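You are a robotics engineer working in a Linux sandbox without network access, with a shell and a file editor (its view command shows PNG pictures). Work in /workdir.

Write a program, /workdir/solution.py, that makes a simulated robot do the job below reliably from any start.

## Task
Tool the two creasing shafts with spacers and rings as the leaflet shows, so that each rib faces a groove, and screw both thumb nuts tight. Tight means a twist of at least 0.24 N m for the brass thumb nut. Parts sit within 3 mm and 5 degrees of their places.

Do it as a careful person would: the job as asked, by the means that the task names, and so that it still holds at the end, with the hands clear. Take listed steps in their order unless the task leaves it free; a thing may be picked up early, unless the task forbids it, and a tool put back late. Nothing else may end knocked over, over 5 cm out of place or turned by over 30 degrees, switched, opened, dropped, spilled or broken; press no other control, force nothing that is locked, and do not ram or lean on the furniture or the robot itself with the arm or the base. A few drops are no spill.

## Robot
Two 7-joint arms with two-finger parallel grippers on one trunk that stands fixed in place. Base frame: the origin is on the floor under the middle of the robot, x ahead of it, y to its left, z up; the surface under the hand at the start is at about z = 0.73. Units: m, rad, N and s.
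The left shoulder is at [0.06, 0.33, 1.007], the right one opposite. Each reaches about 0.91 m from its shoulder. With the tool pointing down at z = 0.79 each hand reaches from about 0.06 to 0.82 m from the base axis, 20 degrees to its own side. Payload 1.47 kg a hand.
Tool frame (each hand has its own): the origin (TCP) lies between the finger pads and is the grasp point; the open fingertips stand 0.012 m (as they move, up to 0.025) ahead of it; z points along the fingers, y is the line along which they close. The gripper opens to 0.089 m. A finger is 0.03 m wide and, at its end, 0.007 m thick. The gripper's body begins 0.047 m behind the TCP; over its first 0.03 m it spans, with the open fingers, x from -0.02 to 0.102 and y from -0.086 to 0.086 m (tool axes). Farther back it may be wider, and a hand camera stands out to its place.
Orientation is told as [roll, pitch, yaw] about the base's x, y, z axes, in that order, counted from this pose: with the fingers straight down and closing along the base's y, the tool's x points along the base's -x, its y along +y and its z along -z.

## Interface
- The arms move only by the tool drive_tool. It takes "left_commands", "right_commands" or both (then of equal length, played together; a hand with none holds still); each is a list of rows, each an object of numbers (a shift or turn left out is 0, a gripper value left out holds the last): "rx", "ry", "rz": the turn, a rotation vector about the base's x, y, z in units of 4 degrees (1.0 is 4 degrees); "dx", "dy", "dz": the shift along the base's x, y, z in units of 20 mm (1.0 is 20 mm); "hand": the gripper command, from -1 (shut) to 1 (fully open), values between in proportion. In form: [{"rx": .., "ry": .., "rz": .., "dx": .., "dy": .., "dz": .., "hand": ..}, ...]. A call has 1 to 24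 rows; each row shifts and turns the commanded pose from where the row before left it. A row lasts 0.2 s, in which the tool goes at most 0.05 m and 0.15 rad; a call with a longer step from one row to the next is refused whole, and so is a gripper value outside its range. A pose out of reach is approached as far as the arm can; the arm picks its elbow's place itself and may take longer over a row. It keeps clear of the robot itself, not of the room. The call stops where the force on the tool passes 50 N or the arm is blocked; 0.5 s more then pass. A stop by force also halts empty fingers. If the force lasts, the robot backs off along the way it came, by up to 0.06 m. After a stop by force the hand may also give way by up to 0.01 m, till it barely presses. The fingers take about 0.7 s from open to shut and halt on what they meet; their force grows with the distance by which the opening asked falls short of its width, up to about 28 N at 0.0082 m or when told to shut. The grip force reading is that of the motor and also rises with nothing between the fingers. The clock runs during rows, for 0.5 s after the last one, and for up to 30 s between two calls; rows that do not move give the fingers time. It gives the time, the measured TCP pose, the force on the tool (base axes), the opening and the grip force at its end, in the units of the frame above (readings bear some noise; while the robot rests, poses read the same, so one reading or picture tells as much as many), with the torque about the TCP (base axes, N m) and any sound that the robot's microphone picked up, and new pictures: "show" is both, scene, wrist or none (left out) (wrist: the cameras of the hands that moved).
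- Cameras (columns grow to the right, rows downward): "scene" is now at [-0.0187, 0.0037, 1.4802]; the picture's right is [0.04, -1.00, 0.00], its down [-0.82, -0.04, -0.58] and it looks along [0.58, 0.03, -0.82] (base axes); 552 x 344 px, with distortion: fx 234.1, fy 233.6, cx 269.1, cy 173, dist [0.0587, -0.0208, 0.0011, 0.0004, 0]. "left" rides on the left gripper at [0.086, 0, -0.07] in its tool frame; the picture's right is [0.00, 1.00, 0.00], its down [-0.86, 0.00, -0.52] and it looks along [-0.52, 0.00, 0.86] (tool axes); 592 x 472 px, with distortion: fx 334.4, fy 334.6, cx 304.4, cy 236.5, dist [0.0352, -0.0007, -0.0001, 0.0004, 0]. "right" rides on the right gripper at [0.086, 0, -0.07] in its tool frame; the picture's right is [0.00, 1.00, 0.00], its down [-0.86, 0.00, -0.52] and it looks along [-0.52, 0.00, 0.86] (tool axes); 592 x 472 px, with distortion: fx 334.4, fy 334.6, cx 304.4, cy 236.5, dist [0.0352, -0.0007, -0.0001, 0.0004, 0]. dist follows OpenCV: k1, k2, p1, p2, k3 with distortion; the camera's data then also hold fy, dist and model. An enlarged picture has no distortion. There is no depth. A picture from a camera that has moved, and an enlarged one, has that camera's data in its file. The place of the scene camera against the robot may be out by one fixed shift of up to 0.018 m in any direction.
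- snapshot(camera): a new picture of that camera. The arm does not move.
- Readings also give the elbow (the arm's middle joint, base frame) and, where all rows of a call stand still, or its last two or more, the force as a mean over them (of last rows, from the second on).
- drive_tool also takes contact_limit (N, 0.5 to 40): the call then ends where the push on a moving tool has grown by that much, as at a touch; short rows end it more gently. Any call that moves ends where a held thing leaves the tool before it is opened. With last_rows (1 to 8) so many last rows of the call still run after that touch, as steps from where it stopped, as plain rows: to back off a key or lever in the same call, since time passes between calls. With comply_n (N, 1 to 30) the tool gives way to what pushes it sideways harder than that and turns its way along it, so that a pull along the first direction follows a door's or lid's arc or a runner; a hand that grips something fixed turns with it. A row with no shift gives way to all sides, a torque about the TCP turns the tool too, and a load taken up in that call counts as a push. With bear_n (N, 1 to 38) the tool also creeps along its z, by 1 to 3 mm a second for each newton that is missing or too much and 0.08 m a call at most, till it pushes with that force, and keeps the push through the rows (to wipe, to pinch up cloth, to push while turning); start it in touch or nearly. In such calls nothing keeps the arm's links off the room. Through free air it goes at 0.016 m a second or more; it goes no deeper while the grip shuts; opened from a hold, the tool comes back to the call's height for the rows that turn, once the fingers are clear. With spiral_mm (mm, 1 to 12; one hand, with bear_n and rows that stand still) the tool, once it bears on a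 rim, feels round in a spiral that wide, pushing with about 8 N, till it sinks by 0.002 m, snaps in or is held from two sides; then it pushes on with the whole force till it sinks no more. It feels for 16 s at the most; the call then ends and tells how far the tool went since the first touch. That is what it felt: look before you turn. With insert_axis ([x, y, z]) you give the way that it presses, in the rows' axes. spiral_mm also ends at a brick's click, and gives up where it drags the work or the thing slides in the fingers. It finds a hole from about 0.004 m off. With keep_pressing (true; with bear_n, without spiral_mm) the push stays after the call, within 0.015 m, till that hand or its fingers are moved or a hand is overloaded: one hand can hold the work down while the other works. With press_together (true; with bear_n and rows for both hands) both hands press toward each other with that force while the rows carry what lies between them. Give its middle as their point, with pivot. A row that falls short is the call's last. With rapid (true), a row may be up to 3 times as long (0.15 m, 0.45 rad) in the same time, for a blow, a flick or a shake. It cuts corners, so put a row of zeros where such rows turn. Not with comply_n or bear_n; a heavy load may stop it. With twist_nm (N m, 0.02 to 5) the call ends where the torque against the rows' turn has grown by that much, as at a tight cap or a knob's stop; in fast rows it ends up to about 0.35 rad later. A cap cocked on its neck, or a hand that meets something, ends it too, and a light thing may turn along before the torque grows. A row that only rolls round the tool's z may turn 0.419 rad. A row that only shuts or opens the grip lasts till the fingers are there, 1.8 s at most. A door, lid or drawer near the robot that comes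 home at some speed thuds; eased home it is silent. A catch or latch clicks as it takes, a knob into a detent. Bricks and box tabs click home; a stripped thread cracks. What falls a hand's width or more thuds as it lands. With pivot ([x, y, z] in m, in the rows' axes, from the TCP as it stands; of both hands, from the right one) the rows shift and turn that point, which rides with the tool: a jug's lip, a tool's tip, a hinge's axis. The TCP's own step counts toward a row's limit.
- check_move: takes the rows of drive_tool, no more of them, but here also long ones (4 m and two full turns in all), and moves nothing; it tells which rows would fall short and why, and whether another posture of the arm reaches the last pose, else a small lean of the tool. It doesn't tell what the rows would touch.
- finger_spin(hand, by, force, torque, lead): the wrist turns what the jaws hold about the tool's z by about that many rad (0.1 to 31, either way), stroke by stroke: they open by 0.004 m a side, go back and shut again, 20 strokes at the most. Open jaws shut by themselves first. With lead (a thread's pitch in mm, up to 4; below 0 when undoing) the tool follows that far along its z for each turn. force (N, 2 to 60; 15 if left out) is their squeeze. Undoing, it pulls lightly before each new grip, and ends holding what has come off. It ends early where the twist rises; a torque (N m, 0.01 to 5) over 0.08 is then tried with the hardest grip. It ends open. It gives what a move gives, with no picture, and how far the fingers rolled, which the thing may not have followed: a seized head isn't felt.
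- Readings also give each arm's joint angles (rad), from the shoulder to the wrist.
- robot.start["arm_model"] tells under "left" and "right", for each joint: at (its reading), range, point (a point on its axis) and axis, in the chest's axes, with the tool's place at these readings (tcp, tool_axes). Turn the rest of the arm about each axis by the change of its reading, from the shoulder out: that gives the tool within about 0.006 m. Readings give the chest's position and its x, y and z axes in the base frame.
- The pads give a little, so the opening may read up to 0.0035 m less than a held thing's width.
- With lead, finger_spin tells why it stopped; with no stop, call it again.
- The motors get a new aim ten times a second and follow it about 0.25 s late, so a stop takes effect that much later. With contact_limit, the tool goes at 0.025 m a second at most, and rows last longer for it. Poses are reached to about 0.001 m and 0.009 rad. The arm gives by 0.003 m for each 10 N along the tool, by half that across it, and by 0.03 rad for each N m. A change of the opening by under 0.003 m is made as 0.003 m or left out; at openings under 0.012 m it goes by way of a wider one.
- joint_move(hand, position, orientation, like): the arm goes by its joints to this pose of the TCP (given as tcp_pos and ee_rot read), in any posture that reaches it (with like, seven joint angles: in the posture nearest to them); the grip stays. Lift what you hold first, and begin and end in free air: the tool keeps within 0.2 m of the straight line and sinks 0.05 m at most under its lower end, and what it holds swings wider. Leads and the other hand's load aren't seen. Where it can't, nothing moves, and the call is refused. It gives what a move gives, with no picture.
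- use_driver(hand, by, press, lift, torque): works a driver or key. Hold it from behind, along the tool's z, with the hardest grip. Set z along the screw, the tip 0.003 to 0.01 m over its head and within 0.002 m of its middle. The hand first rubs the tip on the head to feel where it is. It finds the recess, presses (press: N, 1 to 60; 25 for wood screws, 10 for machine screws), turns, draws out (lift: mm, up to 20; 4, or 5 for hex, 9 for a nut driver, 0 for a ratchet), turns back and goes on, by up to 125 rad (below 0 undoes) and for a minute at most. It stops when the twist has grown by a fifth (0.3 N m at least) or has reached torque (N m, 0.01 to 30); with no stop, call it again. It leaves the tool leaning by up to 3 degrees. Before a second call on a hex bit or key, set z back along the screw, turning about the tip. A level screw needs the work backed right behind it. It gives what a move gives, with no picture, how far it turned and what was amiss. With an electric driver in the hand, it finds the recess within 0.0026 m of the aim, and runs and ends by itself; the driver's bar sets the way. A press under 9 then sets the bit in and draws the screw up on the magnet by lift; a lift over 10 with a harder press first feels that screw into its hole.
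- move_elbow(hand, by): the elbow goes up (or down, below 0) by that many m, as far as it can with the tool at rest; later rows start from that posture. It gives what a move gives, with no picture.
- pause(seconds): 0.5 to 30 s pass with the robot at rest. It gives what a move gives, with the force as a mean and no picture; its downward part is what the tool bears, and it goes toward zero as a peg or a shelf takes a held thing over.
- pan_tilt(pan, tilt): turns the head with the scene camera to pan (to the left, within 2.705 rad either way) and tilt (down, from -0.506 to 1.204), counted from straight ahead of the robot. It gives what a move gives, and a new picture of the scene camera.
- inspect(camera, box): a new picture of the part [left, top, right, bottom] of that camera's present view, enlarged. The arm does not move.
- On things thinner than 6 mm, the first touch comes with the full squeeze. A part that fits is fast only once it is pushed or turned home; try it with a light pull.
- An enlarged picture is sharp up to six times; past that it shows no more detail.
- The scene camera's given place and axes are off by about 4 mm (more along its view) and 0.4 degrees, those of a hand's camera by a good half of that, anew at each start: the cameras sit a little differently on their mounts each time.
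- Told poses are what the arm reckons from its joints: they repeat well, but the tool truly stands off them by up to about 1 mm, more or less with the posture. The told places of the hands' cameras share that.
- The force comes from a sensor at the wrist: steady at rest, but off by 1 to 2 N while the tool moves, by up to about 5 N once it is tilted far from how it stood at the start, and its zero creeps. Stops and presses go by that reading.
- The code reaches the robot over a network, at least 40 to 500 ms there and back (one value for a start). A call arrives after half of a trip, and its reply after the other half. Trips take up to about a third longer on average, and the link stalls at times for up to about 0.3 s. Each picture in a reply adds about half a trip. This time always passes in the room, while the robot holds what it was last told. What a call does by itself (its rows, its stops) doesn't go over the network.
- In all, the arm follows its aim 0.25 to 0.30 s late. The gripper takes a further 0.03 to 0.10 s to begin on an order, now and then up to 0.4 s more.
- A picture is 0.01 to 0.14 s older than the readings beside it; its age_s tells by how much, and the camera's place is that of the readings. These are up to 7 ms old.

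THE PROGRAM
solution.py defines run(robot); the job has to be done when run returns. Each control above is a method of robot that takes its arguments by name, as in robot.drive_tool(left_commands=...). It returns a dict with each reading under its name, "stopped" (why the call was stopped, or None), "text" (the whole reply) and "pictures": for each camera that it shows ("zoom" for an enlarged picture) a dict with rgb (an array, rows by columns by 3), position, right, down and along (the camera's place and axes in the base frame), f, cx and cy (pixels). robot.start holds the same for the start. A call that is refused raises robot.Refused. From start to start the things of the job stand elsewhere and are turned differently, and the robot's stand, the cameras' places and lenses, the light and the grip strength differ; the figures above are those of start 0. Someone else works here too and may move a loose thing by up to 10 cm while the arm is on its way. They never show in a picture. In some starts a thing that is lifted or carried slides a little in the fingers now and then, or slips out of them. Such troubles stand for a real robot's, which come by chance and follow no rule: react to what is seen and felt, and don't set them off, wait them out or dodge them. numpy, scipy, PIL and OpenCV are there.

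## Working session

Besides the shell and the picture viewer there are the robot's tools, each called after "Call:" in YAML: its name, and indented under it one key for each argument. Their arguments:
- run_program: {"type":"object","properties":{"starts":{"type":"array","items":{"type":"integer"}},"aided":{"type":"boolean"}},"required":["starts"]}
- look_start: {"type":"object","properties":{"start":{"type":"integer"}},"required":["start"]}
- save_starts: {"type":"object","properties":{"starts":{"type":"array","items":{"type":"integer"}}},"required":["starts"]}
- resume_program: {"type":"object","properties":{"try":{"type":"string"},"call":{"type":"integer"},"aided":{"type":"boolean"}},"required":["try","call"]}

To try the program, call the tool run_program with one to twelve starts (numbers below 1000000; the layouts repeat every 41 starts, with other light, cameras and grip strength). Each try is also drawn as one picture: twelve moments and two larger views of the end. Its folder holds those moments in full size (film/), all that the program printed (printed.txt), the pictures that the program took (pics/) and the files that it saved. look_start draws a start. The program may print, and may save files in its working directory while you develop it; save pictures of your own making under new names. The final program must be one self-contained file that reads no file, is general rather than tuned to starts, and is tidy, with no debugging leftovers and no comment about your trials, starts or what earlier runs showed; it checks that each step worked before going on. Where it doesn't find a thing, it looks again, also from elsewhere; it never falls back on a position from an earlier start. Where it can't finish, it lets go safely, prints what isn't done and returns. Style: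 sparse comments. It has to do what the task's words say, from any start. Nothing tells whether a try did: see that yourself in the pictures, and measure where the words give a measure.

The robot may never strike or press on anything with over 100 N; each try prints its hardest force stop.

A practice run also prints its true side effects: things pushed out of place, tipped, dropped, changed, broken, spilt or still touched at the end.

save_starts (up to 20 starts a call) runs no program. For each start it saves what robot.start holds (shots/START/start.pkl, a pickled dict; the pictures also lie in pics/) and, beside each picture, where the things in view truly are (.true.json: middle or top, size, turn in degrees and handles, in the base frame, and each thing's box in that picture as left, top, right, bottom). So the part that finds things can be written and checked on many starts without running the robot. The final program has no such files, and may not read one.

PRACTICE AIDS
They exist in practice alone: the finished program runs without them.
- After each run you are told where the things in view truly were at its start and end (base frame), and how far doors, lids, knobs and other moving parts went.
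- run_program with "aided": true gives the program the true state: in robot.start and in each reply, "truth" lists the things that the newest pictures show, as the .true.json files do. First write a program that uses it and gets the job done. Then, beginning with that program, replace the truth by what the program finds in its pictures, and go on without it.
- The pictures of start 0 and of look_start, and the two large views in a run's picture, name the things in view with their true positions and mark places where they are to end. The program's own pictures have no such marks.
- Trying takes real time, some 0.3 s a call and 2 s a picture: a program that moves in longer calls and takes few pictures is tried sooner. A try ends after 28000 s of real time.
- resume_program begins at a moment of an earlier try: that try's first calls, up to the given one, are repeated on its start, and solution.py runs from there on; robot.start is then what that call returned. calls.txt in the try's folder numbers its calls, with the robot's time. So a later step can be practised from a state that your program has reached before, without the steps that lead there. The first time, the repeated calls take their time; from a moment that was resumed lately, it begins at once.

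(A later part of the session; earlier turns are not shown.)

```bash
cd /workdir; cat src/45_plan.py src/50_arm.py
```

```text
TILTS = (0.0, 0.06, 0.12, -0.12, 0.19, 0.27, -0.25, 0.38, -0.38, 0.5)
STEEPEST = 1.05
AZIMUTHS = np.linspace(0, 2 * np.pi, 32, endpoint=False)
# To the pads a ring is eight-sided: a grip between a corner and a side lets it snap round.
FACET_COSTS = np.tile([0.4, 2.5, 0.0, 2.5], 8)
# Rings are set a little ahead in their play, because the nut drags them round.
AHEAD = 0.025
HANDS = tuple(SIDES)
CLEAR, CARRY = 0.115, 0.222


class Move:
    """A part, the hand and hold that take it, and where it goes: onto the shaft or first to a spot of the mat."""

    def __init__(self, cost, part, hand, hold, take, give, spot=None, release=None):
        self.cost, self.part, self.hand, self.hold = cost, part, hand, hold
        self.take, self.give, self.spot, self.release = take, give, spot, release


def stance_costs(hand, tools, width, balls):
    """Cost of each azimuth, given rows of tool poses that must be reached, the lowest row first."""
    room = np.min([slack(hand, tool) for tool in tools], axis=0)
    costs = np.full(len(room), np.inf)
    able = room > 0.004
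    if able.any():
        gap = clearance(hand, Pose(tools[0].p[able], tools[0].R[able]), width, balls)
        crowding = np.select([gap > 0.002, gap > -0.002], [2 * ramp(gap, 0.012, 0.002), 20 - 2000 * gap], np.inf)
        costs[able] = crowding + ramp(room[able], 0.03, 0.004)
    return costs


def tilt_cost(tilt):
    return max(3 * tilt, -4 * tilt)


def table_costs(hand, hold, foot, azimuths, balls):
    low = hold.tool(foot, np.asarray(azimuths))
    return stance_costs(hand, [low, raised(low, foot[2] + CLEAR)], hold.opening, balls)


def mat_costs(bench, part, foot, azimuths):
    """Costs by hand, tilt and azimuth of holding a part while it stands at a place of the table."""
    balls = bench.obstacles(foot, part)
    return np.array([[table_costs(hand, Hold(part.kind, tilt), foot, azimuths, balls) + tilt_cost(tilt)
                      for tilt in TILTS] for hand in HANDS])


def shaft_costs(bench, hand, hold, shaft, azimuths):
    tip, azimuths = bench.shaft(shaft, TIP), np.asarray(azimuths)
    low = hold.tool(hold.deepest(tip, bench.shaft(shaft, bench.stacks[shaft])[2]), azimuths)
    tools = [low, hold.tool(tip, azimuths), hold.hover(tip, azimuths)]
    costs = stance_costs(hand, tools, hold.opening, bench.obstacles(tip, shaft))
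    return costs + tilt_cost(hold.tilt) + 9 * (hold.tilt > 0.4)


def best_by_turn(first, second):
    """For each turn of the part between two places, the least cost and its hand, tilt and first azimuth."""
    flat = np.stack([(first + np.roll(second, -k, axis=2)).ravel() for k in range(len(AZIMUTHS))])
    return flat.min(axis=1), np.column_stack(np.unravel_index(flat.argmin(axis=1), first.shape))


def plan_part(bench, part, shaft, effort, detour):
    """Ways for an upright part onto a shaft, either straight or by way of a spot of the mat."""
    keyed = part.kind.keyed
    azimuths = AZIMUTHS + keyed * part.pose.yaw
    offset = keyed * (bench.stand.yaw + AHEAD - part.pose.yaw)
    take = mat_costs(bench, part, part.foot, azimuths) + keyed * FACET_COSTS
    if not part.flat:
        take += 7 + 3 * np.sin(azimuths - heading(part.axis)) ** 2
    take += np.array([[effort(hand, azimuths)] for hand in HANDS])
    give = np.array([[shaft_costs(bench, hand, Hold(part.kind, tilt), shaft, azimuths + offset)
                      for tilt in TILTS] for hand in HANDS])
    turns = np.arange(len(AZIMUTHS))
    turning = 0.05 * np.abs(wrap(AZIMUTHS))
    legs = []
    if not detour:
        costs, ways = best_by_turn(take, give)
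        legs.append((np.where(turns == 0, costs, np.inf) if keyed else costs + turning, ways, offset, None))
    for spot in bench.free_spots(part)[:14] if detour else ():
        there = mat_costs(bench, part, spot, azimuths)
        costs, ways = best_by_turn(take - 0.7 * keyed * FACET_COSTS, there)
        onward = best_by_turn(there, give + keyed * FACET_COSTS)[0]
        legs.append((costs + turning + (onward[-turns] if keyed else onward.min()) + 2.5, ways, 0.0, spot))
    moves = []
    for costs, ways, offset, spot in legs:
        k = costs.argmin()
        h, t, a = ways[k]
        give_at = azimuths[a] + AZIMUTHS[k] + offset
        moves.append(Move(costs[k], part, HANDS[h], Hold(part.kind, TILTS[t]), azimuths[a], give_at, spot))
    return moves


def plan_release(bench, hand, hold, but=None):
    """The cost, spot and azimuth at which a hand best sets down what it holds."""
    options = [(np.inf, None, None)]
    for spot in bench.free_spots(but)[:40]:
        outward, distance = heading(spot - SHOULDERS[hand]), np.linalg.norm((spot - SHOULDERS[hand])[:2])
        steep = hold.tilt > 0.55
        if not steep or distance > 0.44:
            azimuths = outward + (span(0.4, 0.2) if steep else span(1.5, 0.5))
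            costs = table_costs(hand, hold, spot, azimuths, bench.obstacles(spot, but, 0.4))
            costs += 2 * steep * np.abs(azimuths - outward)
            rank = 0.03 * len(options) + 10 * max(distance - 0.55, 0) + 2 * (bench.from_shafts(spot) < 0.145)
            options.append((costs.min() + rank, spot, azimuths[costs.argmin()]))
    return min(options, key=lambda option: option[0])


def plan_righting(bench, part, effort, whim):
    """Ways to set a leaning or toppled part on its foot, or an inverted nut on its rim, by tilting the hand.

    Where the hand cannot tilt far enough, it takes the part as it lies to a better spot.
    """
    kind, lean, facing = part.kind, part.pose.lean, heading(part.axis)
    foot = np.r_[part.middle[:2], bench.floor(part)]
    height, aside = part.middle[2] - foot[2], 0.004 * part.flat
    if part.flat:
        ways = [(azimuth, np.pi / 2, kind.width) for azimuth in AZIMUTHS[::2]]
    else:
        back = -lean if part.upright else np.pi if kind is NUT else np.pi - lean
        ways = [(facing, lean, kind.width), (facing + np.pi, back, kind.width)]
    if abs(part.axis[2]) < 0.3:
        ways += [(facing + side * np.pi / 2, np.pi, kind.height) for side in (-1, 1)]
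    balls, moves = bench.obstacles(foot, part), []
    for hand, (take, angle, width) in itertools.product(HANDS, ways):
        options = []
        for tilt in (-0.52, *TILTS):
            slant = min(tilt, tilt + angle, key=abs) if part.upright else tilt
            depth = (height - SPARE - abs((0.0155 + np.sign(tilt) * aside) * np.sin(slant))) / np.cos(tilt)
            middle = np.array([aside, 0, fingertip(width) - min(depth, 0.011)])
            hold = release = Hold.above(kind, tilt, middle, height, width)
            cost = table_costs(hand, hold, foot, [take], balls)[0] + effort(hand, np.array([take]))[0] + 3
            short = max(tilt + angle - STEEPEST, 0)
            if short < (0.05 if part.flat else 0.65):
                steep = tilt + angle - short
                corner = (0.0155 + aside) * abs(np.sin(steep)) + min(depth, 0.011) * np.cos(steep)
                drop = max(kind.resting(np.pi / 2 if part.flat else short), corner)
                release = Hold.above(kind, steep, middle, drop, width)
            if release is hold:
                cost += 8 + 5 * whim + tilt_cost(tilt)
            elif lean < 0.9:
                cost += tilt_cost(tilt) + 0.6 * tilt_cost(release.tilt)
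            else:
                cost += 2 * abs(short - 0.15 * (not part.flat))
            options.append(Move(cost, part, hand, hold, take, None, None, release))
        moves.append(min(options, key=lambda move: move.cost))
    moves = [move for move in sorted(moves, key=lambda move: move.cost)[:5] if np.isfinite(move.cost)]
    for move in moves:
        more, move.spot, move.give = plan_release(bench, move.hand, move.release, part)
        move.cost += more
    return moves


def plan_move(bench, parts, shaft, busy, tool, whim):
    """The best move for any of the parts; the busy hand and its stance are favoured, and whim varies the choice."""
    def effort(hand, azimuths):
        cost = 0.08 * np.abs(wrap(azimuths - tool.yaw)) if hand == busy else 0.8
        return cost + min(0.4 * whim, 1.5) * np.cos(azimuths - 2.4 * whim) ** 2

    def rank(move):
        part = move.part
        hemmed_in = part.upright and bench.from_shafts(part.middle) < 0.1
        return move.cost + 0.5 * part.distance(tool.p) + 20 * max(0.65 - part.merit, 0) - 6 * hemmed_in

    moves = [move for part in parts if not (part.upright and part.flat) for move in plan_righting(bench, part, effort, whim)]
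    for detour in (False, True):
        moves += [move for part in parts if part.upright for move in plan_part(bench, part, shaft, effort, detour)]
        best = min((move for move in moves if np.isfinite(move.cost)), key=rank, default=None)
        if best and best.cost < 4.0:
            break
    return best


def plan_squaring(bench, ring, busy):
    """Moves that close the pads on the sides of a ring on a shaft with the palm beside the shaft, the best first."""
    kind, azimuths = ring.kind, bench.stand.yaw + AHEAD + AZIMUTHS[2::4]
    balls, moves = bench.obstacles(ring.foot, within=0.3), []
    for hand, tilt in itertools.product(HANDS, (0.0, 0.38, STEEPEST)):
        middle = np.array([-0.006 * tilt, 0, fingertip(kind.width) - 0.0085])
        hold = Hold.above(kind, tilt, middle, kind.height / 2, kind.width)
        off = np.abs(wrap(azimuths - heading(ring.foot - SHOULDERS[hand])))
        costs = table_costs(hand, hold, ring.foot, azimuths, balls) + tilt_cost(tilt) + 0.8 * (hand != busy)
        if tilt == STEEPEST:
            cramped = stretch(hand, hold.tool(ring.foot, azimuths)) < 0.22
            costs = np.where((off > 1.3) | cramped, np.inf, costs + off)
        moves += [Move(cost, ring, hand, hold, azimuth, None) for cost, azimuth in zip(costs, azimuths) if cost < 20]
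    return sorted(moves, key=lambda move: move.cost)


def plan_strokes(bench, shaft, busy):
    """The hand, hold, first azimuth and angle of the longest strokes that can be given to a nut."""
    seat = bench.shaft(shaft, STACK)
    balls, options = bench.obstacles(seat, shaft), []
    for hand in HANDS:
        azimuths = heading(seat - SHOULDERS[hand]) + span(2.7, 0.1)
        for tilt in TILTS[:7]:
            hold = Hold(NUT, tilt)
            tools = [hold.tool(seat + height * UP, azimuths) for height in (0, 0.035)]
            free = stance_costs(hand, tools, hold.opening, balls) < 2.0
            edges = np.flatnonzero(np.diff(np.r_[0, free, 0])).reshape(-1, 2)
            for low, high in edges:
                merit = 0.1 * (high - low) - 4 * abs(tilt) + 0.7 * (hand == busy)
                if high - low > 7:
                    options.append((merit, hand, hold, azimuths[high - 1], 0.1 * (high - low - 1)))
    return max(options, key=lambda option: option[0])[1:] if options else None
class Unfinished(Exception):
    pass


class Lost(Exception):
    """The held part has left the fingers."""


def zoom(robot, camera, lens, pose, points, mount):
    """An enlarged view of the points from a camera at a pose."""
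    pixels = lens.project(points, pose)
    low = np.clip(pixels.min(axis=0), 0, lens.size - 41)
    high = np.clip(pixels.max(axis=0), low + 40, lens.size - 1)
    return View(robot.inspect(camera=camera, box=[int(v) for v in (*low, *high)])["pictures"]["zoom"], mount)


def between(start, end, shift, angle):
    """Poses along the straight way from start to end, at most shift and angle apart."""
    rotvec = Rotation.from_matrix(end.R @ start.R.T).as_rotvec()
    count = int(max(1, np.ceil(np.linalg.norm(end.p - start.p) / shift), np.ceil(np.linalg.norm(rotvec) / angle)))
    return [Pose(start.p + s * (end.p - start.p), turn(s * rotvec) @ start.R) for s in np.arange(1, count + 1) / count]


def angle_between(a, b):
    return Rotation.from_matrix(a.R @ b.R.T).magnitude()


class Arm:
    def __init__(self, robot, name):
        self.robot, self.name = robot, name
        self.hold = self.mount = self.cast = None
        self.read(robot.start)
        self.lens = View(robot.start["pictures"][name])
        self.eye = self.pose.inverse() * self.lens.told

    def read(self, reply):
        def get(key):
            return reply[f"{self.name}_{key}"]

        self.pose = Pose(get("tcp_pos"), Rotation.from_euler("xyz", get("ee_rot")).as_matrix() @ FINGERS_DOWN)
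        self.width, self.joints = get("gripper_width"), np.array(get("joint angles"))
        self.force, self.torque = np.array(get("wrist_force")), np.array(get("wrist_torque"))
        self.stopped = reply["stopped"]
        self.time = reply["time_s"]  # dbg
        if self.stopped or "reach" in reply["text"]:  # dbg
            log("  stop", self.name, self.pose.p.round(4), self.force, self.torque, self.width, [l[:110] for l in reply["text"].split("\n") if not l.startswith(("left_", "right_", "chest", "head", "time", "left j", "right j"))])  # dbg
        if self.hold and self.width < 0.7 * self.hold.width:
            self.hold = None
            raise Lost

    def drive(self, rows, **options):
        """Plays rows; says whether they ran through without a stop."""
        for first in range(0, len(rows), 24):
            self.read(self.robot.drive_tool(**{f"{self.name}_commands": rows[first:first + 24]}, **options))
            if self.stopped:
                return False
        return True

    def follow(self, poses, **options):
        rows = []
        for a, b in zip([self.pose] + poses, poses):
            step = np.r_[(b.p - a.p) / 0.02, Rotation.from_matrix(b.R @ a.R.T).as_rotvec(degrees=True) / 4]
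            rows.append(dict(zip(("dx", "dy", "dz", "rx", "ry", "rz"), map(float, step))))
        return self.drive(rows, **options)

    def move(self, pose, shift=0.03):
        return self.follow(between(self.pose, pose, shift, 0.14))

    def feel(self, pose, limit, shift=0.02):
        """Goes slowly to a pose and stops at a touch; says whether the way was free."""
        return self.follow(between(self.pose, pose, shift, 0.05), contact_limit=limit)

    def at(self, pose, shift, angle):
        return np.linalg.norm(self.pose.p - pose.p) < shift and angle_between(self.pose, pose) < angle

    def settle(self, pose):
        for _ in range(3):
            self.move(pose)
            if self.at(pose, 0.0005, 0.006):
                break

    def wind(self, axis, angle, step, **options):
        """Turns clockwise about the upright through a point and sinks with the thread; says whether it went freely."""
        angles = np.linspace(0, angle, 1 + int(np.ceil(abs(angle) / step)))[1:]
        start = Pose(-axis) * self.pose
        return self.follow([upright(axis - a * LEAD * UP, -a) * start for a in angles], **options)

    def twist(self, axis):
        """The torque on the tool about the upright through a point."""
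        return float(self.torque[2] - np.cross(axis - self.pose.p, self.force)[2])

    def set_fingers(self, command):
        """Works the fingers; if a force stops them, the hand rises a little and they try again."""
        for lift in ([], [{"dz": 0.1}], [{"dz": 0.2}]):
            if self.drive(lift + [{"hand": command}]):
                return
        raise Unfinished(f"the {self.name} fingers are blocked")

    def open(self, width):
        self.hold = None
        if abs(width - self.width) > 0.003:
            self.set_fingers(float(np.clip(2 * width / WIDEST - 1, -1, 1)))

    def shut(self, width):
        """Shuts the fingers; says whether they hold something of that width."""
        self.set_fingers(-1.0)
        return -0.006 < self.width - width < 0.004

    def within_reach(self, pose):
        """The pose, drawn in or pushed out from the shoulder as far as the arm needs."""
        outward = toward(heading(pose.p - SHOULDERS[self.name]))
        for _ in range(3):
            length = stretch(self.name, pose)
            pose = Pose(pose.p + (np.clip(length, 0.2, UPPER_ARM + FOREARM - 0.003) - length) * outward, pose.R)
        return pose

    def rise(self, z):
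        for _ in range(3):
            way = between(self.pose, raised(self.pose, z), 0.03, 0.14)
            if self.pose.p[2] > z - 0.002 or self.follow([self.within_reach(p) if p.p[2] > z - 0.1 else p for p in way]):
                return
        raise Unfinished(f"the {self.name} hand is caught")

    def travel(self, goal):
        """Goes above everything to a pose, rolling the way round that the wrist allows."""
        goal, start = self.within_reach(goal), self.pose

        def roll(pose):
            return wrap(pose.yaw - heading(pose.p - SHOULDERS[self.name]))

        poses = []
        for s in np.linspace(0, 1, 301):
            p = start.p + s * (goal.p - start.p)
            azimuth = heading(p - SHOULDERS[self.name]) + (1 - s) * roll(start) + s * roll(goal)
            poses.append(self.within_reach(Pose(p, tool_axes(azimuth, (1 - s) * tilt_of(start) + s * tilt_of(goal)))))
        way = [start]
        for pose, after in zip(poses, poses[1:]):
            if np.linalg.norm(after.p - way[-1].p) > 0.04 or angle_between(after, way[-1]) > 0.145:
                way.append(pose)
        self.follow(way[1:] + [goal])
        astray = not self.at(goal, 0.005, 0.03)
        if astray: log("  ASTRAY", self.name, self.time, self.joints.round(2), posture(self.name, goal).round(2), (self.pose.p - goal.p).round(3))  # dbg
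        if astray or (not self.hold and np.abs(self.joints - posture(self.name, goal))[[2, 6]].max() > 0.5):
            self.repose(goal)

    def repose(self, pose):
        angles = Rotation.from_matrix(pose.R @ FINGERS_DOWN).as_euler("xyz")
        try:
            self.read(self.robot.joint_move(hand=self.name, position=pose.p.tolist(), orientation=angles.tolist(),
                                            like=posture(self.name, pose).tolist()))
        except self.robot.Refused as why:
            log("  refused", why)  # dbg
            self.move(pose)

    def rest(self):
        point = RESTS[self.name]
        return Pose(point, tool_axes(heading(point - SHOULDERS[self.name]) - 1.5 * SIDES[self.name], 0))

    def picture(self):
        return self.robot.snapshot(camera=self.name)["pictures"][self.name]

    def look(self, points):
        return zoom(self.robot, self.name, self.lens, self.pose * self.eye, points, self.mount)
```

```bash
cd /workdir; sed -n 1,290p src/60_job.py
```

```text
# The leaflet's steps; None stands for the ring that belongs on the shaft.
STEPS = (RED, None, GREEN, None, BLUE, None, RED, NUT)
RINGS = {"rib": RIB, "groove": GROOVE}
HEAD_POSES = ((0.0, 0.92), (0.25, 0.8), (-0.25, 0.8), (0.0, 1.1))
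# A nut's thread takes at MOUTH below the shaft's tip; it sinks by LEAD a radian and is down after about RUN radians.
MOUTH, RUN = 0.0095, 38.0
NUT_SIDE = 2 * np.pi / 12
# The twist that is aimed at, and the least reading that is sure to be over 0.24 N m.
FIRM, TIGHT = 0.35, 0.28


class Job:
    def __init__(self, robot):
        self.robot, self.bench = robot, Bench()
        self.arms = {name: Arm(robot, name) for name in HANDS}
        self.busy = self.scene = self.scene_mount = None
        self.nut_sides = {}
        self.todo = [(kind or RINGS[shaft], shaft) for step, kind in enumerate(STEPS)
                     for shaft in list(SHAFT_X)[::-1 if step % 2 else 1]]

    @property
    def carry(self):
        return self.bench.level + CARRY

    def park(self):
        if self.busy:
            arm, self.busy = self.arms[self.busy], None
            arm.rise(self.carry)
            arm.travel(arm.rest())

    def engage(self, hand):
        arm = self.arms[hand]
        if self.busy != hand:
            self.park()
            self.busy = hand
        if arm.mount is None:
            self.calibrate(arm)
        return arm

    def scene_zoom(self, points):
        return zoom(self.robot, "scene", self.scene, self.scene.camera, points, self.scene_mount)

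    def find_stand(self):
        """Finds the leaflet and the stand with the head's camera; gives that camera's view of the stand."""
        self.park()
        bench = self.bench
        for pan, tilt in HEAD_POSES:
            self.overview = self.robot.pan_tilt(pan=pan, tilt=tilt)["pictures"]["scene"]
            self.scene = View(self.overview, self.scene_mount)
            leaflet = find_leaflet(self.scene, bench.level)
            rough = leaflet and spot_stand(self.scene, leaflet, bench.level)
            if rough:
                view = self.scene_zoom(square(rough.p, 0.16, TIP))
                stand, support = measure_stand(view, rough, bench.stacks)
                log("stand", stand.p.round(4), np.degrees(stand.yaw).round(1), round(support, 2), "leaflet", leaflet.p.round(3))  # dbg
                if support > 0.45:
                    bench.leaflet, bench.stand = leaflet, upright(np.r_[stand.p[:2], bench.level + PLATE[2]], stand.yaw)
                    return stand
        raise Unfinished("the stand was not found")

    def calibrate(self, arm):
        """Fits the hand camera's mount and the stand's pose to pictures taken round the wrist."""
        bench, shoulder, fits = self.bench, SHOULDERS[arm.name], []
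        for nearer in (0.02, 0.08, -0.03):
            azimuth = heading(bench.stand.p - shoulder)
            point = shoulder + min(np.linalg.norm((bench.stand.p - shoulder)[:2]) - nearer, 0.66) * toward(azimuth)
            pictures = []
            for roll in np.array([-2.4, -0.8, 0.8, 2.4]) * SIDES[arm.name]:
                arm.travel(raised(Pose(point, tool_axes(azimuth + roll, 0)), self.carry + 0.01))
                pictures.append(arm.picture())
            fits.append(calibrate(pictures, bench.stand, bench.stacks))
            mount, stand, support = max(fits, key=lambda result: result[2])
            log("calibrated", arm.name, (mount * 1000).round(1), stand.p.round(4), np.degrees(stand.yaw).round(2), round(support, 2))  # dbg
            if support > 0.75:
                break
        if support < 0.55:
            raise Unfinished("the stand was not seen well from the hand")
        arm.mount, bench.stand = mount, stand
        arm.cast = np.median([mat_cast(View(p), bench.leaflet([-0.17, 0, 0]), (0.14, 0.3)) for p in pictures], axis=0)

    def survey(self):
        """Looks for loose parts with the head's camera."""
        self.park()
        bench = self.bench
        self.scene = View(self.robot.snapshot(camera="scene")["pictures"]["scene"], self.scene_mount)
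        cast = bench.map_mat(self.scene)
        beyond = np.array([0.05, 0.14 if bench.strays else 0.05, 0])
        low, high = bench.mat.min(axis=0) - beyond, bench.mat.max(axis=0) + beyond
        high[0] = bench.leaflet.p[0] + 0.1
        half = (high - low)[:2] / [4, 6]
        found = []
        for middle in lattice(low[0] + half[0] * np.array([1, 3]), low[1] + half[1] * np.array([1, 3, 5]), [bench.level]):
            found += bench.parts_in(self.scene_zoom(square(middle, half + 0.04, 0.03)), cast, middle, half + 0.012)
        bench.parts = distinct(found)
        log("survey", [(p.kind.name[:3], *p.middle[:2].round(3).tolist(), round(p.merit, 2), *([] if p.upright else [round(p.pose.lean, 2)])) for p in bench.parts])  # dbg

    def look_around(self, arm, point, half=0.1):
        found = self.bench.parts_in(arm.look(square(point, half + 0.025, 0.03)), arm.cast, point, (half, half))
        self.bench.note(found)
        log("  seen", [(p.kind.name[:3], *p.foot.round(4).tolist(), round(p.merit, 2), round(p.pose.lean, 2), round(np.degrees(p.pose.yaw)) if p.marked else "") for p in found])  # dbg
        return found

    def search(self, kind):
        """Looks for a part of the kind from the head, then from the hands all over the mat."""
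        bench = self.bench
        bench.strays.add(kind)
        self.survey()
        low, high = bench.mat.min(axis=0), bench.mat.max(axis=0)
        xs, ys = np.linspace(low[0] + 0.07, bench.leaflet.p[0] - 0.03, 2), np.linspace(high[1], low[1], 6)
        places = [np.array([x, y, bench.level]) for row, y in enumerate(ys) for x in xs[::-1 if row % 2 else 1]]
        for roll, point in itertools.product((0.0, 1.6), places):
            if bench.loose(kind):
                return
            arm = self.engage("left" if point[1] > 0 else "right")
            azimuth = heading(point - SHOULDERS[arm.name]) - roll * SIDES[arm.name]
            arm.travel(raised(Pose(point, tool_axes(azimuth, 0.3)), self.carry + 0.06))
            self.look_around(arm, point, 0.14)
        if not bench.loose(kind):
            if not bench.letdowns:
                raise Unfinished(f"no {kind.name} was found")
            bench.letdowns.clear()
            self.search(kind)

    def touch_mat(self, arm):
        """Feels the mat's height with shut fingers."""
        bench = self.bench
        probe = Part(RED, upright([0, 0, 0]))
        options = [(mat_costs(bench, probe, spot, AZIMUTHS)[HANDS.index(arm.name), 0], spot) for spot in bench.free_spots()[:12]]
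        for costs, spot in sorted(options, key=lambda option: option[0].min())[:3]:
            tool = Pose(spot + (fingertip(0) + 0.02) * UP, tool_axes(AZIMUTHS[costs.argmin()], 0))
            arm.travel(raised(tool, self.carry))
            if not np.isfinite(costs.min()) or any(p.distance(spot) < 0.05 for p in self.look_around(arm, spot)):
                continue
            arm.open(0.0)
            touched = arm.feel(tool, 10) and not arm.feel(Pose(tool.p - 0.035 * UP, tool.R), 3, 0.002)
            level = arm.pose.p[2] - fingertip(arm.width)
            arm.rise(self.carry)
            log("touch", spot.round(3), touched, level)  # dbg
            if touched and abs(level - bench.level) < 0.012:
                lift = (level - bench.level) * UP
                arm.mount = arm.mount - np.r_[arm.eye.R.T @ lift, 0, 0, 0]
                bench.level, bench.stand, bench.leaflet = level, Pose(lift) * bench.stand, Pose(lift) * bench.leaflet
                return

    def prepare(self):
        for arm in self.arms.values():
            arm.repose(arm.rest())
        seen = self.find_stand()
        bench = self.bench
        arm = self.engage("left" if bench.stand.p[1] > 0 else "right")
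        self.scene_mount = np.r_[self.scene.told.R.T @ (bench.stand.p - seen.p), 0, 0, 0]
        bench.leaflet = find_leaflet(View(self.overview, self.scene_mount), bench.level) or bench.leaflet
        self.survey()
        self.touch_mat(self.engage(arm.name))

    def fetch(self, kind, shaft, failures):
        """Picks up a part of the kind; gives the move that it is in, or None."""
        bench, seen = self.bench, []
        for attempt in range(8):
            if not bench.loose(kind):
                self.search(kind)
            whim = max(failures + attempt // 3 - 1, 0)
            move = plan_move(bench, bench.loose(kind), shaft, self.busy, self.arms[self.busy or "left"].pose, whim)
            if move is None:
                self.survey()
                return None
            log("plan", kind.name, shaft, move.hand, move.part.middle.round(3), "tilt", move.hold.tilt, "w", move.hold.width, "az", round(move.take, 2), round(move.give, 2), "spot", move.spot, "release", move.release and round(move.release.tilt, 2), "cost", round(move.cost, 1))  # dbg
            arm = self.engage(move.hand)
            arm.open(move.hold.opening)
            below = np.r_[move.part.middle[:2], bench.level]
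            arm.travel(raised(move.hold.tool(below, move.take), self.carry))
            bench.forget(move.part)
            tried = move.part in seen
            if tried:
                taken = self.grasp(arm, move)
                arm.rise(self.carry)
                if taken:
                    return move
            seen = [part for part in bench.parts if part.distance(below) < 0.015] or self.look_around(arm, below)
            if tried or all(part.distance(below) > 0.02 for part in seen):
                bench.letdowns.append(move.part)
        return None

    def grasp(self, arm, move):
        """Goes down, looks at the part once more from close by and takes it; says whether it is held."""
        part, hold, kind = move.part, move.hold, move.part.kind
        floor = self.bench.floor(part)
        tool = hold.tool(np.r_[part.middle[:2], floor], move.take)
        arm.move(raised(tool, floor + CLEAR + 0.04))
        if not arm.feel(Pose(tool.p + 0.05 * UP, tool.R), 10):
            return False
        view = arm.look(square(part.middle - 0.02 * UP, 0.04, 0.04))
        if part.upright or part.flat:
            again = measure_lying(view, arm.cast, kind, max(part.pose.p, part.foot, key=lambda point: point[2]))
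        else:
            again = measure_stray(view, arm.cast, kind, part.middle, floor)
        turned = again.turn_from(part)
        log("  close", ((again.middle - part.middle) * 1000).round(1), round(again.support, 2), round(again.pose.lean, 2), np.degrees(turned).round(1))  # dbg
        if again.support < 0.5:
            return False
        if abs(turned) > 0.15:
            self.bench.note([again])
            return False
        move.give += turned * (move.spot is not None and move.release is None)
        floor = self.bench.floor(again) if again.flat else floor
        tool = hold.tool(np.r_[again.middle[:2], floor], move.take + turned)
        arm.move(Pose(tool.p + 0.035 * UP, tool.R))
        if not arm.feel(tool, 5, 0.004):
            if arm.pose.p[2] > tool.p[2] + 0.005:
                return False
            arm.move(Pose(arm.pose.p + SPARE * UP, arm.pose.R))
        if not arm.shut(hold.width):
            log("  empty", arm.width)  # dbg
            arm.open(hold.opening)
            self.bench.strays.add(kind)
            return False
        foot = arm.pose.inverse()(np.r_[again.middle[:2], again.foot[2] if again.upright else floor])
        arm.hold = Hold(kind, hold.tilt, foot * [1, 0, 1], again.pose.yaw - arm.pose.yaw, hold.width)
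        log("  held", arm.width, (hold.foot * 1000).round(1), (foot * 1000).round(1))  # dbg
        return True

    def put_down(self, arm, hold, spot, azimuth):
        """Sets the held part on a spot of the mat; says whether there was room."""
        tool = hold.tool(spot, azimuth)
        arm.travel(raised(tool, self.carry))
        arm.move(raised(tool, self.bench.level + CLEAR + 0.04))
        if arm.feel(Pose(tool.p + 0.02 * UP, tool.R), 6):
            arm.feel(Pose(tool.p - 0.005 * UP, tool.R), 3, 0.002)
        log("  put", round((arm.pose.p - tool.p)[2] * 1000, 1), arm.force)  # dbg
        room = arm.pose.p[2] < tool.p[2] + 0.008
        if room:
            arm.move(Pose(arm.pose.p + 0.001 * UP, arm.pose.R))
            arm.open(hold.opening)
        arm.rise(self.carry)
        if hold.tilt > 0.55:
            arm.travel(raised(Hold(hold.kind, 0.0).tool(spot, azimuth), self.carry))
        self.look_around(arm, spot)
        return room

    def set_aside(self, arm):
        """Puts whatever the hand holds on a free spot."""
        for _ in range(5):
            if not arm.hold:
                return
            arm.rise(self.carry)
            spot, azimuth = plan_release(self.bench, arm.name, arm.hold)[1:]
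            if spot is None:
                break
            self.bench.strays.add(arm.hold.kind)
            if not self.put_down(arm, arm.hold, spot, azimuth):
                self.bench.avoid(spot)
        if arm.hold:
            raise Unfinished(f"there is no room to put the {arm.hold.kind.name} down")

    def pursue(self, arm, kind):
        """Looks for a part that has slipped out, under the hand first and then on the whole table."""
        bench = self.bench
        below = np.r_[arm.pose.p[:2], bench.level]
        known = len(bench.loose(kind))
        bench.strays.add(kind)
        arm.rise(self.carry)
        arm.open(WIDEST)
        self.look_around(arm, below, 0.13)
        if len(bench.loose(kind)) <= known:
            self.survey()

    def refind_stand(self, arm):
        """Looks for the stand again from the hand, for it may have been pushed."""
        bench = self.bench
        arm.rise(self.carry + 0.06)
        view = View(arm.picture(), arm.mount)
        for rough in (bench.stand, spot_stand(view, bench.leaflet, bench.level)):
            stand, support = measure_stand(view, rough, bench.stacks) if rough else (None, 0.0)
            log("  refind", stand and stand.p.round(4), stand and np.degrees(stand.yaw).round(1), support)  # dbg
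            if support > 0.55:
                bench.stand = upright(np.r_[stand.p[:2], bench.stand.p[2]], stand.yaw)
                return
        self.set_aside(arm)
        self.find_stand()

    def sight(self, arm, shaft, azimuth):
        """From above a shaft, measures its tip and how the part sits in the fingers; gives the tip or None."""
        bench, hold = self.bench, arm.hold
        tip = bench.shaft(shaft, TIP)
        arm.travel(hold.hover(tip, azimuth))
        expected = hold.part(arm.pose)
        view = arm.look(np.vstack([square(expected.p, 0.028, -hold.kind.height), square(tip, 0.015, -0.03)]))
        part = measure_held(view, arm.cast, hold.kind, Pose(expected.p, expected.R @ turn([0, 0, -hold.spin])))
        seen, support = measure_tip(view, Pose(bench.shaft(shaft, 0), bench.stand.R), bench.stacks[shaft])
        if part.support > 0.45:
```

```bash
cd /workdir; sed -n 290,540p src/60_job.py; cat dev/t22.py dev/t23.py dev/t21.py
```

```text
        if part.support > 0.45:
            arm.hold = hold.seen_as(arm.pose, part)
        if hold.kind.keyed: yaws(self, arm, "hover", False)  # dbg
        log("  sight", "part", round(part.support, 2), ((arm.hold.foot - hold.foot) * 1000).round(1), "tilt", round(arm.hold.tilt - hold.tilt, 3), "spin", np.degrees(wrap(arm.hold.spin - hold.spin)).round(1), part.marked, "tip", round(support, 2), ((seen - tip) * 1000).round(1), arm.width)  # dbg
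        if support < 0.45 or np.linalg.norm(seen - tip) > 0.004:
            self.refind_stand(arm)
            return None
        return seen if part.support > 0.45 and part.flat and part.marked == hold.kind.keyed else None

    def thread(self, arm, shaft, azimuth):
        """Lowers the held part over a shaft, as far as the hand can follow; gives the shaft's tip if it went on."""
        bench, kind = self.bench, arm.hold.kind
        seat = bench.shaft(shaft, bench.stacks[shaft])[2]
        for attempt in range(3):
            tip = self.sight(arm, shaft, azimuth)
            hold, width = arm.hold, arm.width
            if not hold:
                break
            if kind.keyed:
                azimuth = bench.stand.yaw + AHEAD - hold.spin
            if not np.isfinite(shaft_costs(bench, arm.name, hold, shaft, [azimuth])[0]):
                break
            if tip is None:
                continue
            arm.move(hold.tool(tip + 0.012 * UP, azimuth))
            arm.settle(hold.tool(tip + (0.006 if kind is NUT else -0.01) * UP, azimuth))
            if kind is NUT:
                goal, enough = tip - (MOUTH + 0.002) * UP, tip[2] - 0.006
            else:
                goal, enough = hold.deepest(tip, seat + 0.0005), max(seat + 0.004, tip[2] - 0.036)
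            arm.feel(hold.tool(goal, azimuth), 4 if kind is NUT else 10, 0.001 if kind is NUT else 0.003)
            if attempt and arm.pose(hold.foot)[2] > enough and kind is NUT:
                arm.drive([{}] * 4, bear_n=6, spiral_mm=3, insert_axis=[0, 0, -1])
            foot = arm.pose(hold.foot)
            log("  thread", ((foot - goal) * 1000).round(1), "depth", round(1000 * (tip[2] - foot[2]), 1), arm.force, arm.torque, arm.width)  # dbg
            if foot[2] < enough and not (kind.keyed and abs(arm.width - width) > 0.001):
                return tip
            arm.feel(Pose(arm.pose.p + (tip[2] + 0.01 - foot[2]) * UP, arm.pose.R), 15, 0.006)
            arm.rise(self.carry)
        return None

    def on_shaft(self, arm, kind, top):
        """A part of the kind as seen from the hand near a place on a shaft, or None; a ring is seen from its mark's side."""
        stand, outward = self.bench.stand, heading(top - SHOULDERS[arm.name])
        side = np.clip(wrap(stand.yaw - np.pi / 2 - outward), -2.1, 2.1) * kind.keyed
        aside = stand.inverse()((arm.pose * arm.eye).p)[1] < -0.02 or not kind.keyed
        found = None
        for roll in (None, 0.0, 0.6, -0.6)[not aside:]:
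            if roll is not None:
                arm.rise(self.carry)
                arm.travel(raised(Pose(top, tool_axes(outward + side + roll, 0.06)), self.carry))
            view = arm.look(square(top - 0.02 * UP, 0.032, 0.04))
            part = measure_seated(view, arm.cast, kind, Pose(top, stand.R))
            log("  seated", kind.name, round(part.support, 2), round(part.merit, 2), ((part.pose.p - top) * 1000).round(1), np.degrees(wrap(part.pose.yaw - stand.yaw)).round(1) if part.marked else "", arm.time)  # dbg
            yaws(self, arm, "after", False)  # dbg
            if part.support > 0.55 and part.merit > 0.15 and -0.007 < part.pose.p[2] - top[2] < 0.004:
                found = part
                if part.marked == kind.keyed:
                    break
        return found

    def seated(self, arm, kind, shaft, tip):
        """Lets go and draws back; says whether the part is seen in its place on the shaft."""
        if kind.keyed: yaws(self, arm, "before")  # dbg
        arm.open(kind.width + 0.012)
        if kind.keyed: yaws(self, arm, "opened")  # dbg
        arm.rise(self.carry - 0.02)
        arm.move(arm.within_reach(Pose(arm.pose.p + 0.035 * toward(arm.pose.yaw), arm.pose.R)))
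        foot = TIP - MOUTH if kind is NUT else self.bench.stacks[shaft]
        top = tip + (foot + kind.height - TIP) * UP
        part = self.on_shaft(arm, kind, top)
        arm.rise(self.carry)
        if part and kind.keyed:
            self.square_up(part, top)
        return part is not None

    def square_up(self, ring, top):
        """A ring can turn in its play as it drops down the shaft; this takes it by its sides and turns it back."""
        bench, kind = self.bench, ring.kind

        def askew():
            return wrap(ring.pose.yaw - bench.stand.yaw - AHEAD) if ring.marked else 0.0

        def square_enough(within):
            return ring.marked and abs(askew()) < within

        if square_enough(0.04):
            return
        for move in plan_squaring(bench, Part(kind, Pose(top)), self.busy)[:4]:
            log("square", move.hand, move.hold.tilt, round(wrap(move.take - heading(top - SHOULDERS[move.hand])), 2), round(move.cost, 1))  # dbg
            arm, tool = self.engage(move.hand), move.hold.tool(move.part.foot, move.take + askew())
            arm.open(move.hold.opening)
            arm.travel(raised(tool, self.carry))
            above = Pose(tool.p + 0.01 * UP, tool.R)
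            if arm.at(raised(tool, self.carry), 0.04, 0.03) and arm.feel(above, 6, 0.005) and arm.at(above, 0.003, 0.03):
                arm.settle(tool)
                tare = arm.force  # dbg
                if arm.shut(kind.width):
                    arm.wind(top, askew(), 0.03)
                log("  squeezed", arm.width, (arm.force - tare).round(1), arm.torque, ((arm.pose.p - tool.p) * 1000).round(1), arm.joints.round(2), posture(arm.name, tool).round(2))  # dbg
                arm.open(move.hold.opening)
            arm.rise(self.carry)
            arm.travel(raised(Pose(top, tool_axes(move.take, 0.06)), self.carry))
            ring = self.on_shaft(arm, kind, top) or ring
            if square_enough(0.04):
                return
        if not square_enough(0.08):
            print(f"A {kind.name} is not seen to be square with its shaft.")

    def add(self, kind, shaft):
        """Puts a part of the kind on a shaft."""
        bench = self.bench
        for failures in range(24):
            try:
                move = self.fetch(kind, shaft, failures)
                if move is None:
                    continue
                arm = self.arms[move.hand]
                if move.spot is not None:
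                    self.put_down(arm, move.release or arm.hold, move.spot, move.give)
                else:
                    tip = self.thread(arm, shaft, move.give)
                    if tip is not None:
                        if any(self.seated(self.engage(hand), kind, shaft, tip) for hand in (arm.name, OTHER[arm.name])):
                            return
                        raise Unfinished(f"the {kind.name} is not seen in its place")
                self.set_aside(arm)
            except Lost:
                log("LOST")  # dbg
                arm, tip = self.arms[self.busy], bench.shaft(shaft, TIP)
                if np.linalg.norm((arm.pose.p - tip)[:2]) < 0.03 and self.seated(arm, kind, shaft, tip):
                    return
                self.pursue(arm, kind)
        raise Unfinished(f"the {kind.name} could not be put on")

    def tighten(self, arm, axis, room, idle, goal):
        """Turns on in small steps; says whether the twist has reached the goal."""
        twist = goal
        while room > 0:
            step = np.clip((FIRM + 0.07 - twist) / 9, 0.015, 0.04)
            arm.wind(axis, step, step)
            room, twist = room - step, arm.twist(axis) - idle
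            log("    tighten", round(twist, 3), round(arm.pose.yaw, 3), arm.force, arm.width)  # dbg
            if twist > goal:
                return True
        return False

    def meet_nut(self, arm, hold, foot, azimuth):
        """Lowers the open fingers round a nut on a shaft; gives the place of its foot as seen."""
        arm.open(hold.opening)
        arm.travel(raised(hold.tool(foot, azimuth), self.carry))
        arm.move(hold.tool(foot + 0.035 * UP, azimuth))
        nut = self.on_shaft(arm, NUT, foot + NUT.height * UP)
        if nut is None:
            raise Unfinished("a nut is not seen on its shaft")
        foot = np.r_[nut.pose.p[:2], foot[2]]
        arm.travel(hold.tool(foot + 0.035 * UP, azimuth))
        arm.feel(hold.tool(foot, azimuth), 8, 0.005)
        return foot

    def screw(self, shaft):
        """Runs the nut on a shaft down in strokes and tightens it; gives the angle by which it was turned."""
        bench, down = self.bench, shaft in self.nut_sides
        plan = plan_strokes(bench, shaft, self.busy)
        if plan is None:
            raise Unfinished(f"no hand can turn the nut on the {shaft} shaft")
        hand, hold, first, stroke = plan
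        log("strokes", hand, hold.tilt, round(first, 2), round(stroke, 2))  # dbg
        arm, seat = self.engage(hand), bench.shaft(shaft, STACK)
        begin = first - (first - self.nut_sides.get(shaft, first)) % NUT_SIDE
        foot = self.meet_nut(arm, hold, seat if down else bench.shaft(shaft, TIP - MOUTH), begin)

        def gone():
            return (first - arm.pose.yaw + 0.3) % (2 * np.pi) - 0.3

        turned, goal, tight = 0.0, FIRM, False
        for _ in range(8 + int(1.3 * RUN / (stroke - 0.3))):
            arm.settle(hold.tool(foot, begin))
            idle = arm.twist(foot)
            tare = arm.force  # dbg
            if not arm.shut(NUT.width):
                raise Unfinished(f"the nut on the {shaft} shaft could not be gripped")
            log("  grip", (arm.force - tare).round(1), arm.width)  # dbg
            room = stroke - (first - begin)
            brisk = np.clip(RUN - 5 - turned, 0, room)
            if down or not (arm.wind(foot, brisk, 0.14, twist_nm=0.13) and arm.wind(foot, room - brisk, 0.05, twist_nm=0.13)):
                tight = self.tighten(arm, foot, min(stroke - gone(), 0.9), idle, goal)
                goal = max(goal - 0.015, TIGHT)
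            angle, on_corners = gone() - (first - begin), arm.width > NUT.width - 0.0006
            turned += angle
            foot[2] = max(foot[2] - angle * LEAD, seat[2])
            log("  turned", round(turned, 2), round(1000 * (foot[2] - seat[2]), 1), round(arm.twist(foot) - idle, 3), (arm.force - tare).round(1), arm.time)  # dbg
            arm.open(NUT.width + 0.011)
            if tight:
                break
            # The pads bear most on the nut's flat sides; once they have found two, they keep to sides.
            begin = first - (gone() + 0.16 * on_corners) % NUT_SIDE
            back = np.linspace(first - gone(), begin, 2 + int(abs(gone()) / 0.4))[1:]
            arm.follow([hold.tool(foot, azimuth) for azimuth in back], rapid=True)
        else:
            raise Unfinished(f"the nut on the {shaft} shaft does not get tight")
        self.nut_sides[shaft] = arm.pose.yaw
        arm.move(Pose(arm.pose.p + 0.035 * UP, arm.pose.R))
        seen = self.on_shaft(arm, NUT, np.r_[foot[:2], seat[2] + NUT.height])
        arm.rise(self.carry)
        if seen is None:
            raise Unfinished(f"the nut on the {shaft} shaft is tight but not down on the spacer")
        return turned

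    def work(self):
        if self.bench.stand is None:  # dbg
            self.prepare()  # dbg
        # final: self.prepare()
        while self.todo:
            checkpoint(self)  # dbg
            kind, shaft = self.todo[0]
            self.add(kind, shaft)
            if kind is NUT:
                self.screw(shaft)
            self.bench.stacks[shaft] += kind.height
            self.todo.pop(0)
        # A stack can settle under its nut, so the nuts are tried in turn until they hardly go on.
        for count, shaft in enumerate(list(self.nut_sides) * 3):
            if self.screw(shaft) < 0.15 and count:
                break

    def withdraw(self):
        """Lets go of what is held and takes the hands away."""
        if self.busy:
            arm = self.arms[self.busy]
            if not arm.hold:
                arm.open(max(arm.width, NUT.width + 0.012))
            with contextlib.suppress(Lost):
                self.set_aside(arm)
        self.park()


def run(robot):
    robot = Counted(robot)  # dbg
    job = Job(robot)
    job = resumed(job)  # dbg
    try:
        job.work()
        print("Both shafts are tooled and both nuts are tight.")
    except (Unfinished, robot.Refused) as why:
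        left = [f"{kind.name} on the {shaft} shaft" for kind, shaft in job.todo] + ["the last check of the nuts"]
        print(f"Stopped: {why}. Not done: {', '.join(left)}.")
    try:
        job.withdraw()
    except (Unfinished, robot.Refused) as why:
        print(f"The hand could not be taken away: {why}.")
from lib import *
import sys
from multiprocessing import Pool
N={'red':RED,'gre':GREEN,'blu':BLUE,'bra':NUT,'rib':RIB,'gro':GROOVE}
def one(run):
    s=int(run.split('start')[1])%41
    T=[t for t in truth(s) if t['name'][:3] in N and t['tilt']<5]
    out=[]
    try:
      for n,a in dumps(run,'find_parts'):
        v,cast,middle,half=a[:4]
        for t in T:
            k=N[t['name'][:3]]; c=np.array(t['centre']); top=np.r_[c[:2],middle[2]+k.height]
            if np.any(np.abs(c[:2]-middle[:2])>np.array(half)) or not v.inside(v.project(top+arc(0.033,0,count=8)[:,:3])).all(): continue
            sh=span(0.005,0.001)
            p=refine(v,cast,k,best_pose(v,part_shape(k),upright(top),lattice(sh,sh,[0],[0],[0],[0]),0.0006),[0.002,0.002,0.001,0.01,0.01,0])
            if p.support<0.68: continue
            px=v.project(p.middle); r=int(0.075*v.scale(p.middle)); x0,y0=max(int(px[0])-r,0),max(int(px[1])-r,0)
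            pic=dict(rgb=v.rgb[y0:int(px[1])+r,x0:int(px[0])+r].astype(np.uint8),position=v.camera.p,right=v.camera.R[:,0],down=v.camera.R[:,1],along=v.camera.R[:,2],f=v.f[0],cx=v.c[0]-x0,cy=v.c[1]-y0)
            out.append(dict(run=run[-12:],file=v.file[-8:],kind=k.name,pic=pic,cast=cast,pose=(p.pose.p,p.pose.R),support=p.support,merit=p.merit,marked=p.marked,scene=v.camera.p[2]>1.4,level=middle[2]))
    except Exception as e: print(run,repr(e))
    return out
if __name__=='__main__':
    runs=[r for r in sorted(glob.glob('/workdir/runs/0*')) if int(r.split('/')[-1][:3]) in (24,26,29,31,34,35,37) and os.path.exists(r+'/dump.pkl')]
    with Pool(2) as P: R=sum(P.map(one,runs,1),[])
    pickle.dump(R,open('/tmp/samples.pkl','wb')); print(len(runs),len(R))
from lib import *
import sys
K={k.name:k for k in KINDS}
R=pickle.load(open('/tmp/samples.pkl','rb'))
def crop(r,n=150):
    v=View(r['pic']); pose=Pose(*r['pose']); c=v.project(pose([0,0,-0.006])).astype(int); h=int(0.036*v.scale(pose.p))
    im=cv2.copyMakeBorder(r['pic']['rgb'][:,:,::-1],h,h,h,h,cv2.BORDER_CONSTANT)[c[1]:c[1]+2*h,c[0]:c[0]+2*h]
    return cv2.resize(im,(n,n))
if __name__=='__main__':
  rows=[]
  for k in KINDS:
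    S=[r for r in R if r['kind']==k.name]
    for r in S:
        v=View(r['pic']); r['c']=colour_merit(v,r['cast'],k,Pose(*r['pose']))
        r['o']=max(colour_merit(v,r['cast'],o,Pose(*r['pose'])) for o in KINDS if o is not k and o.keyed==k.keyed)
    S.sort(key=lambda r:r['c']-r['o'])
    print(k.name,len(S),'marked',np.mean([r['marked'] for r in S if r['scene']]).round(2),np.mean([r['marked'] for r in S if not r['scene']]).round(2),'low',sum(r['c']<0.7 for r in S),'confusable',sum(r['o']>0.3 for r in S))
    seen=set(); pick=[]
    for r in S:
        key=(r['run'],r['scene'])
        if key not in seen: seen.add(key); pick.append(r)
    pick=pick[:10]
    print('   ',[(r['run'][-3:],'S' if r['scene'] else 'H',round(r['c'],2),round(r['o'],2)) for r in pick])
    rows.append(np.hstack([crop(r) for r in pick]))
  cv2.imwrite('/tmp/a.png',np.vstack(rows))
from lib import *
import sys
ims=[]; last=None
for n,a in dumps('037_start224','find_parts'):
    v,cast,middle,half=a[:4]
    if v.camera.p[2]<1.4 and (np.hypot(*(middle[:2]-[0.72,-0.22]))<0.02 or np.hypot(*(middle[:2]-[0.443,-0.027]))<0.02):
        if last is not None and np.linalg.norm(last-v.camera.p)<0.01: continue
        last=v.camera.p
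        P=find_parts(v,cast,middle,half,lambda q:False)
        print(v.file[-9:],cast.round(2),[(p.kind.name,round(p.support,2),round(p.merit,2),round(p.pose.lean,2)) for p in P])
        c=v.project(middle+[0,0,0.008]).astype(int); r=int(0.05*v.scale(middle))
        im=np.clip(v.rgb,0,255).astype(np.uint8)[:,:,::-1]
        ims.append(cv2.resize(im[max(c[1]-r,0):c[1]+r,max(c[0]-r,0):c[0]+r],(300,300)))
while len(ims)%5: ims.append(ims[0]*0)
cv2.imwrite('/tmp/a.png',np.vstack([np.hstack(ims[i:i+5]) for i in range(0,len(ims),5)]))
```

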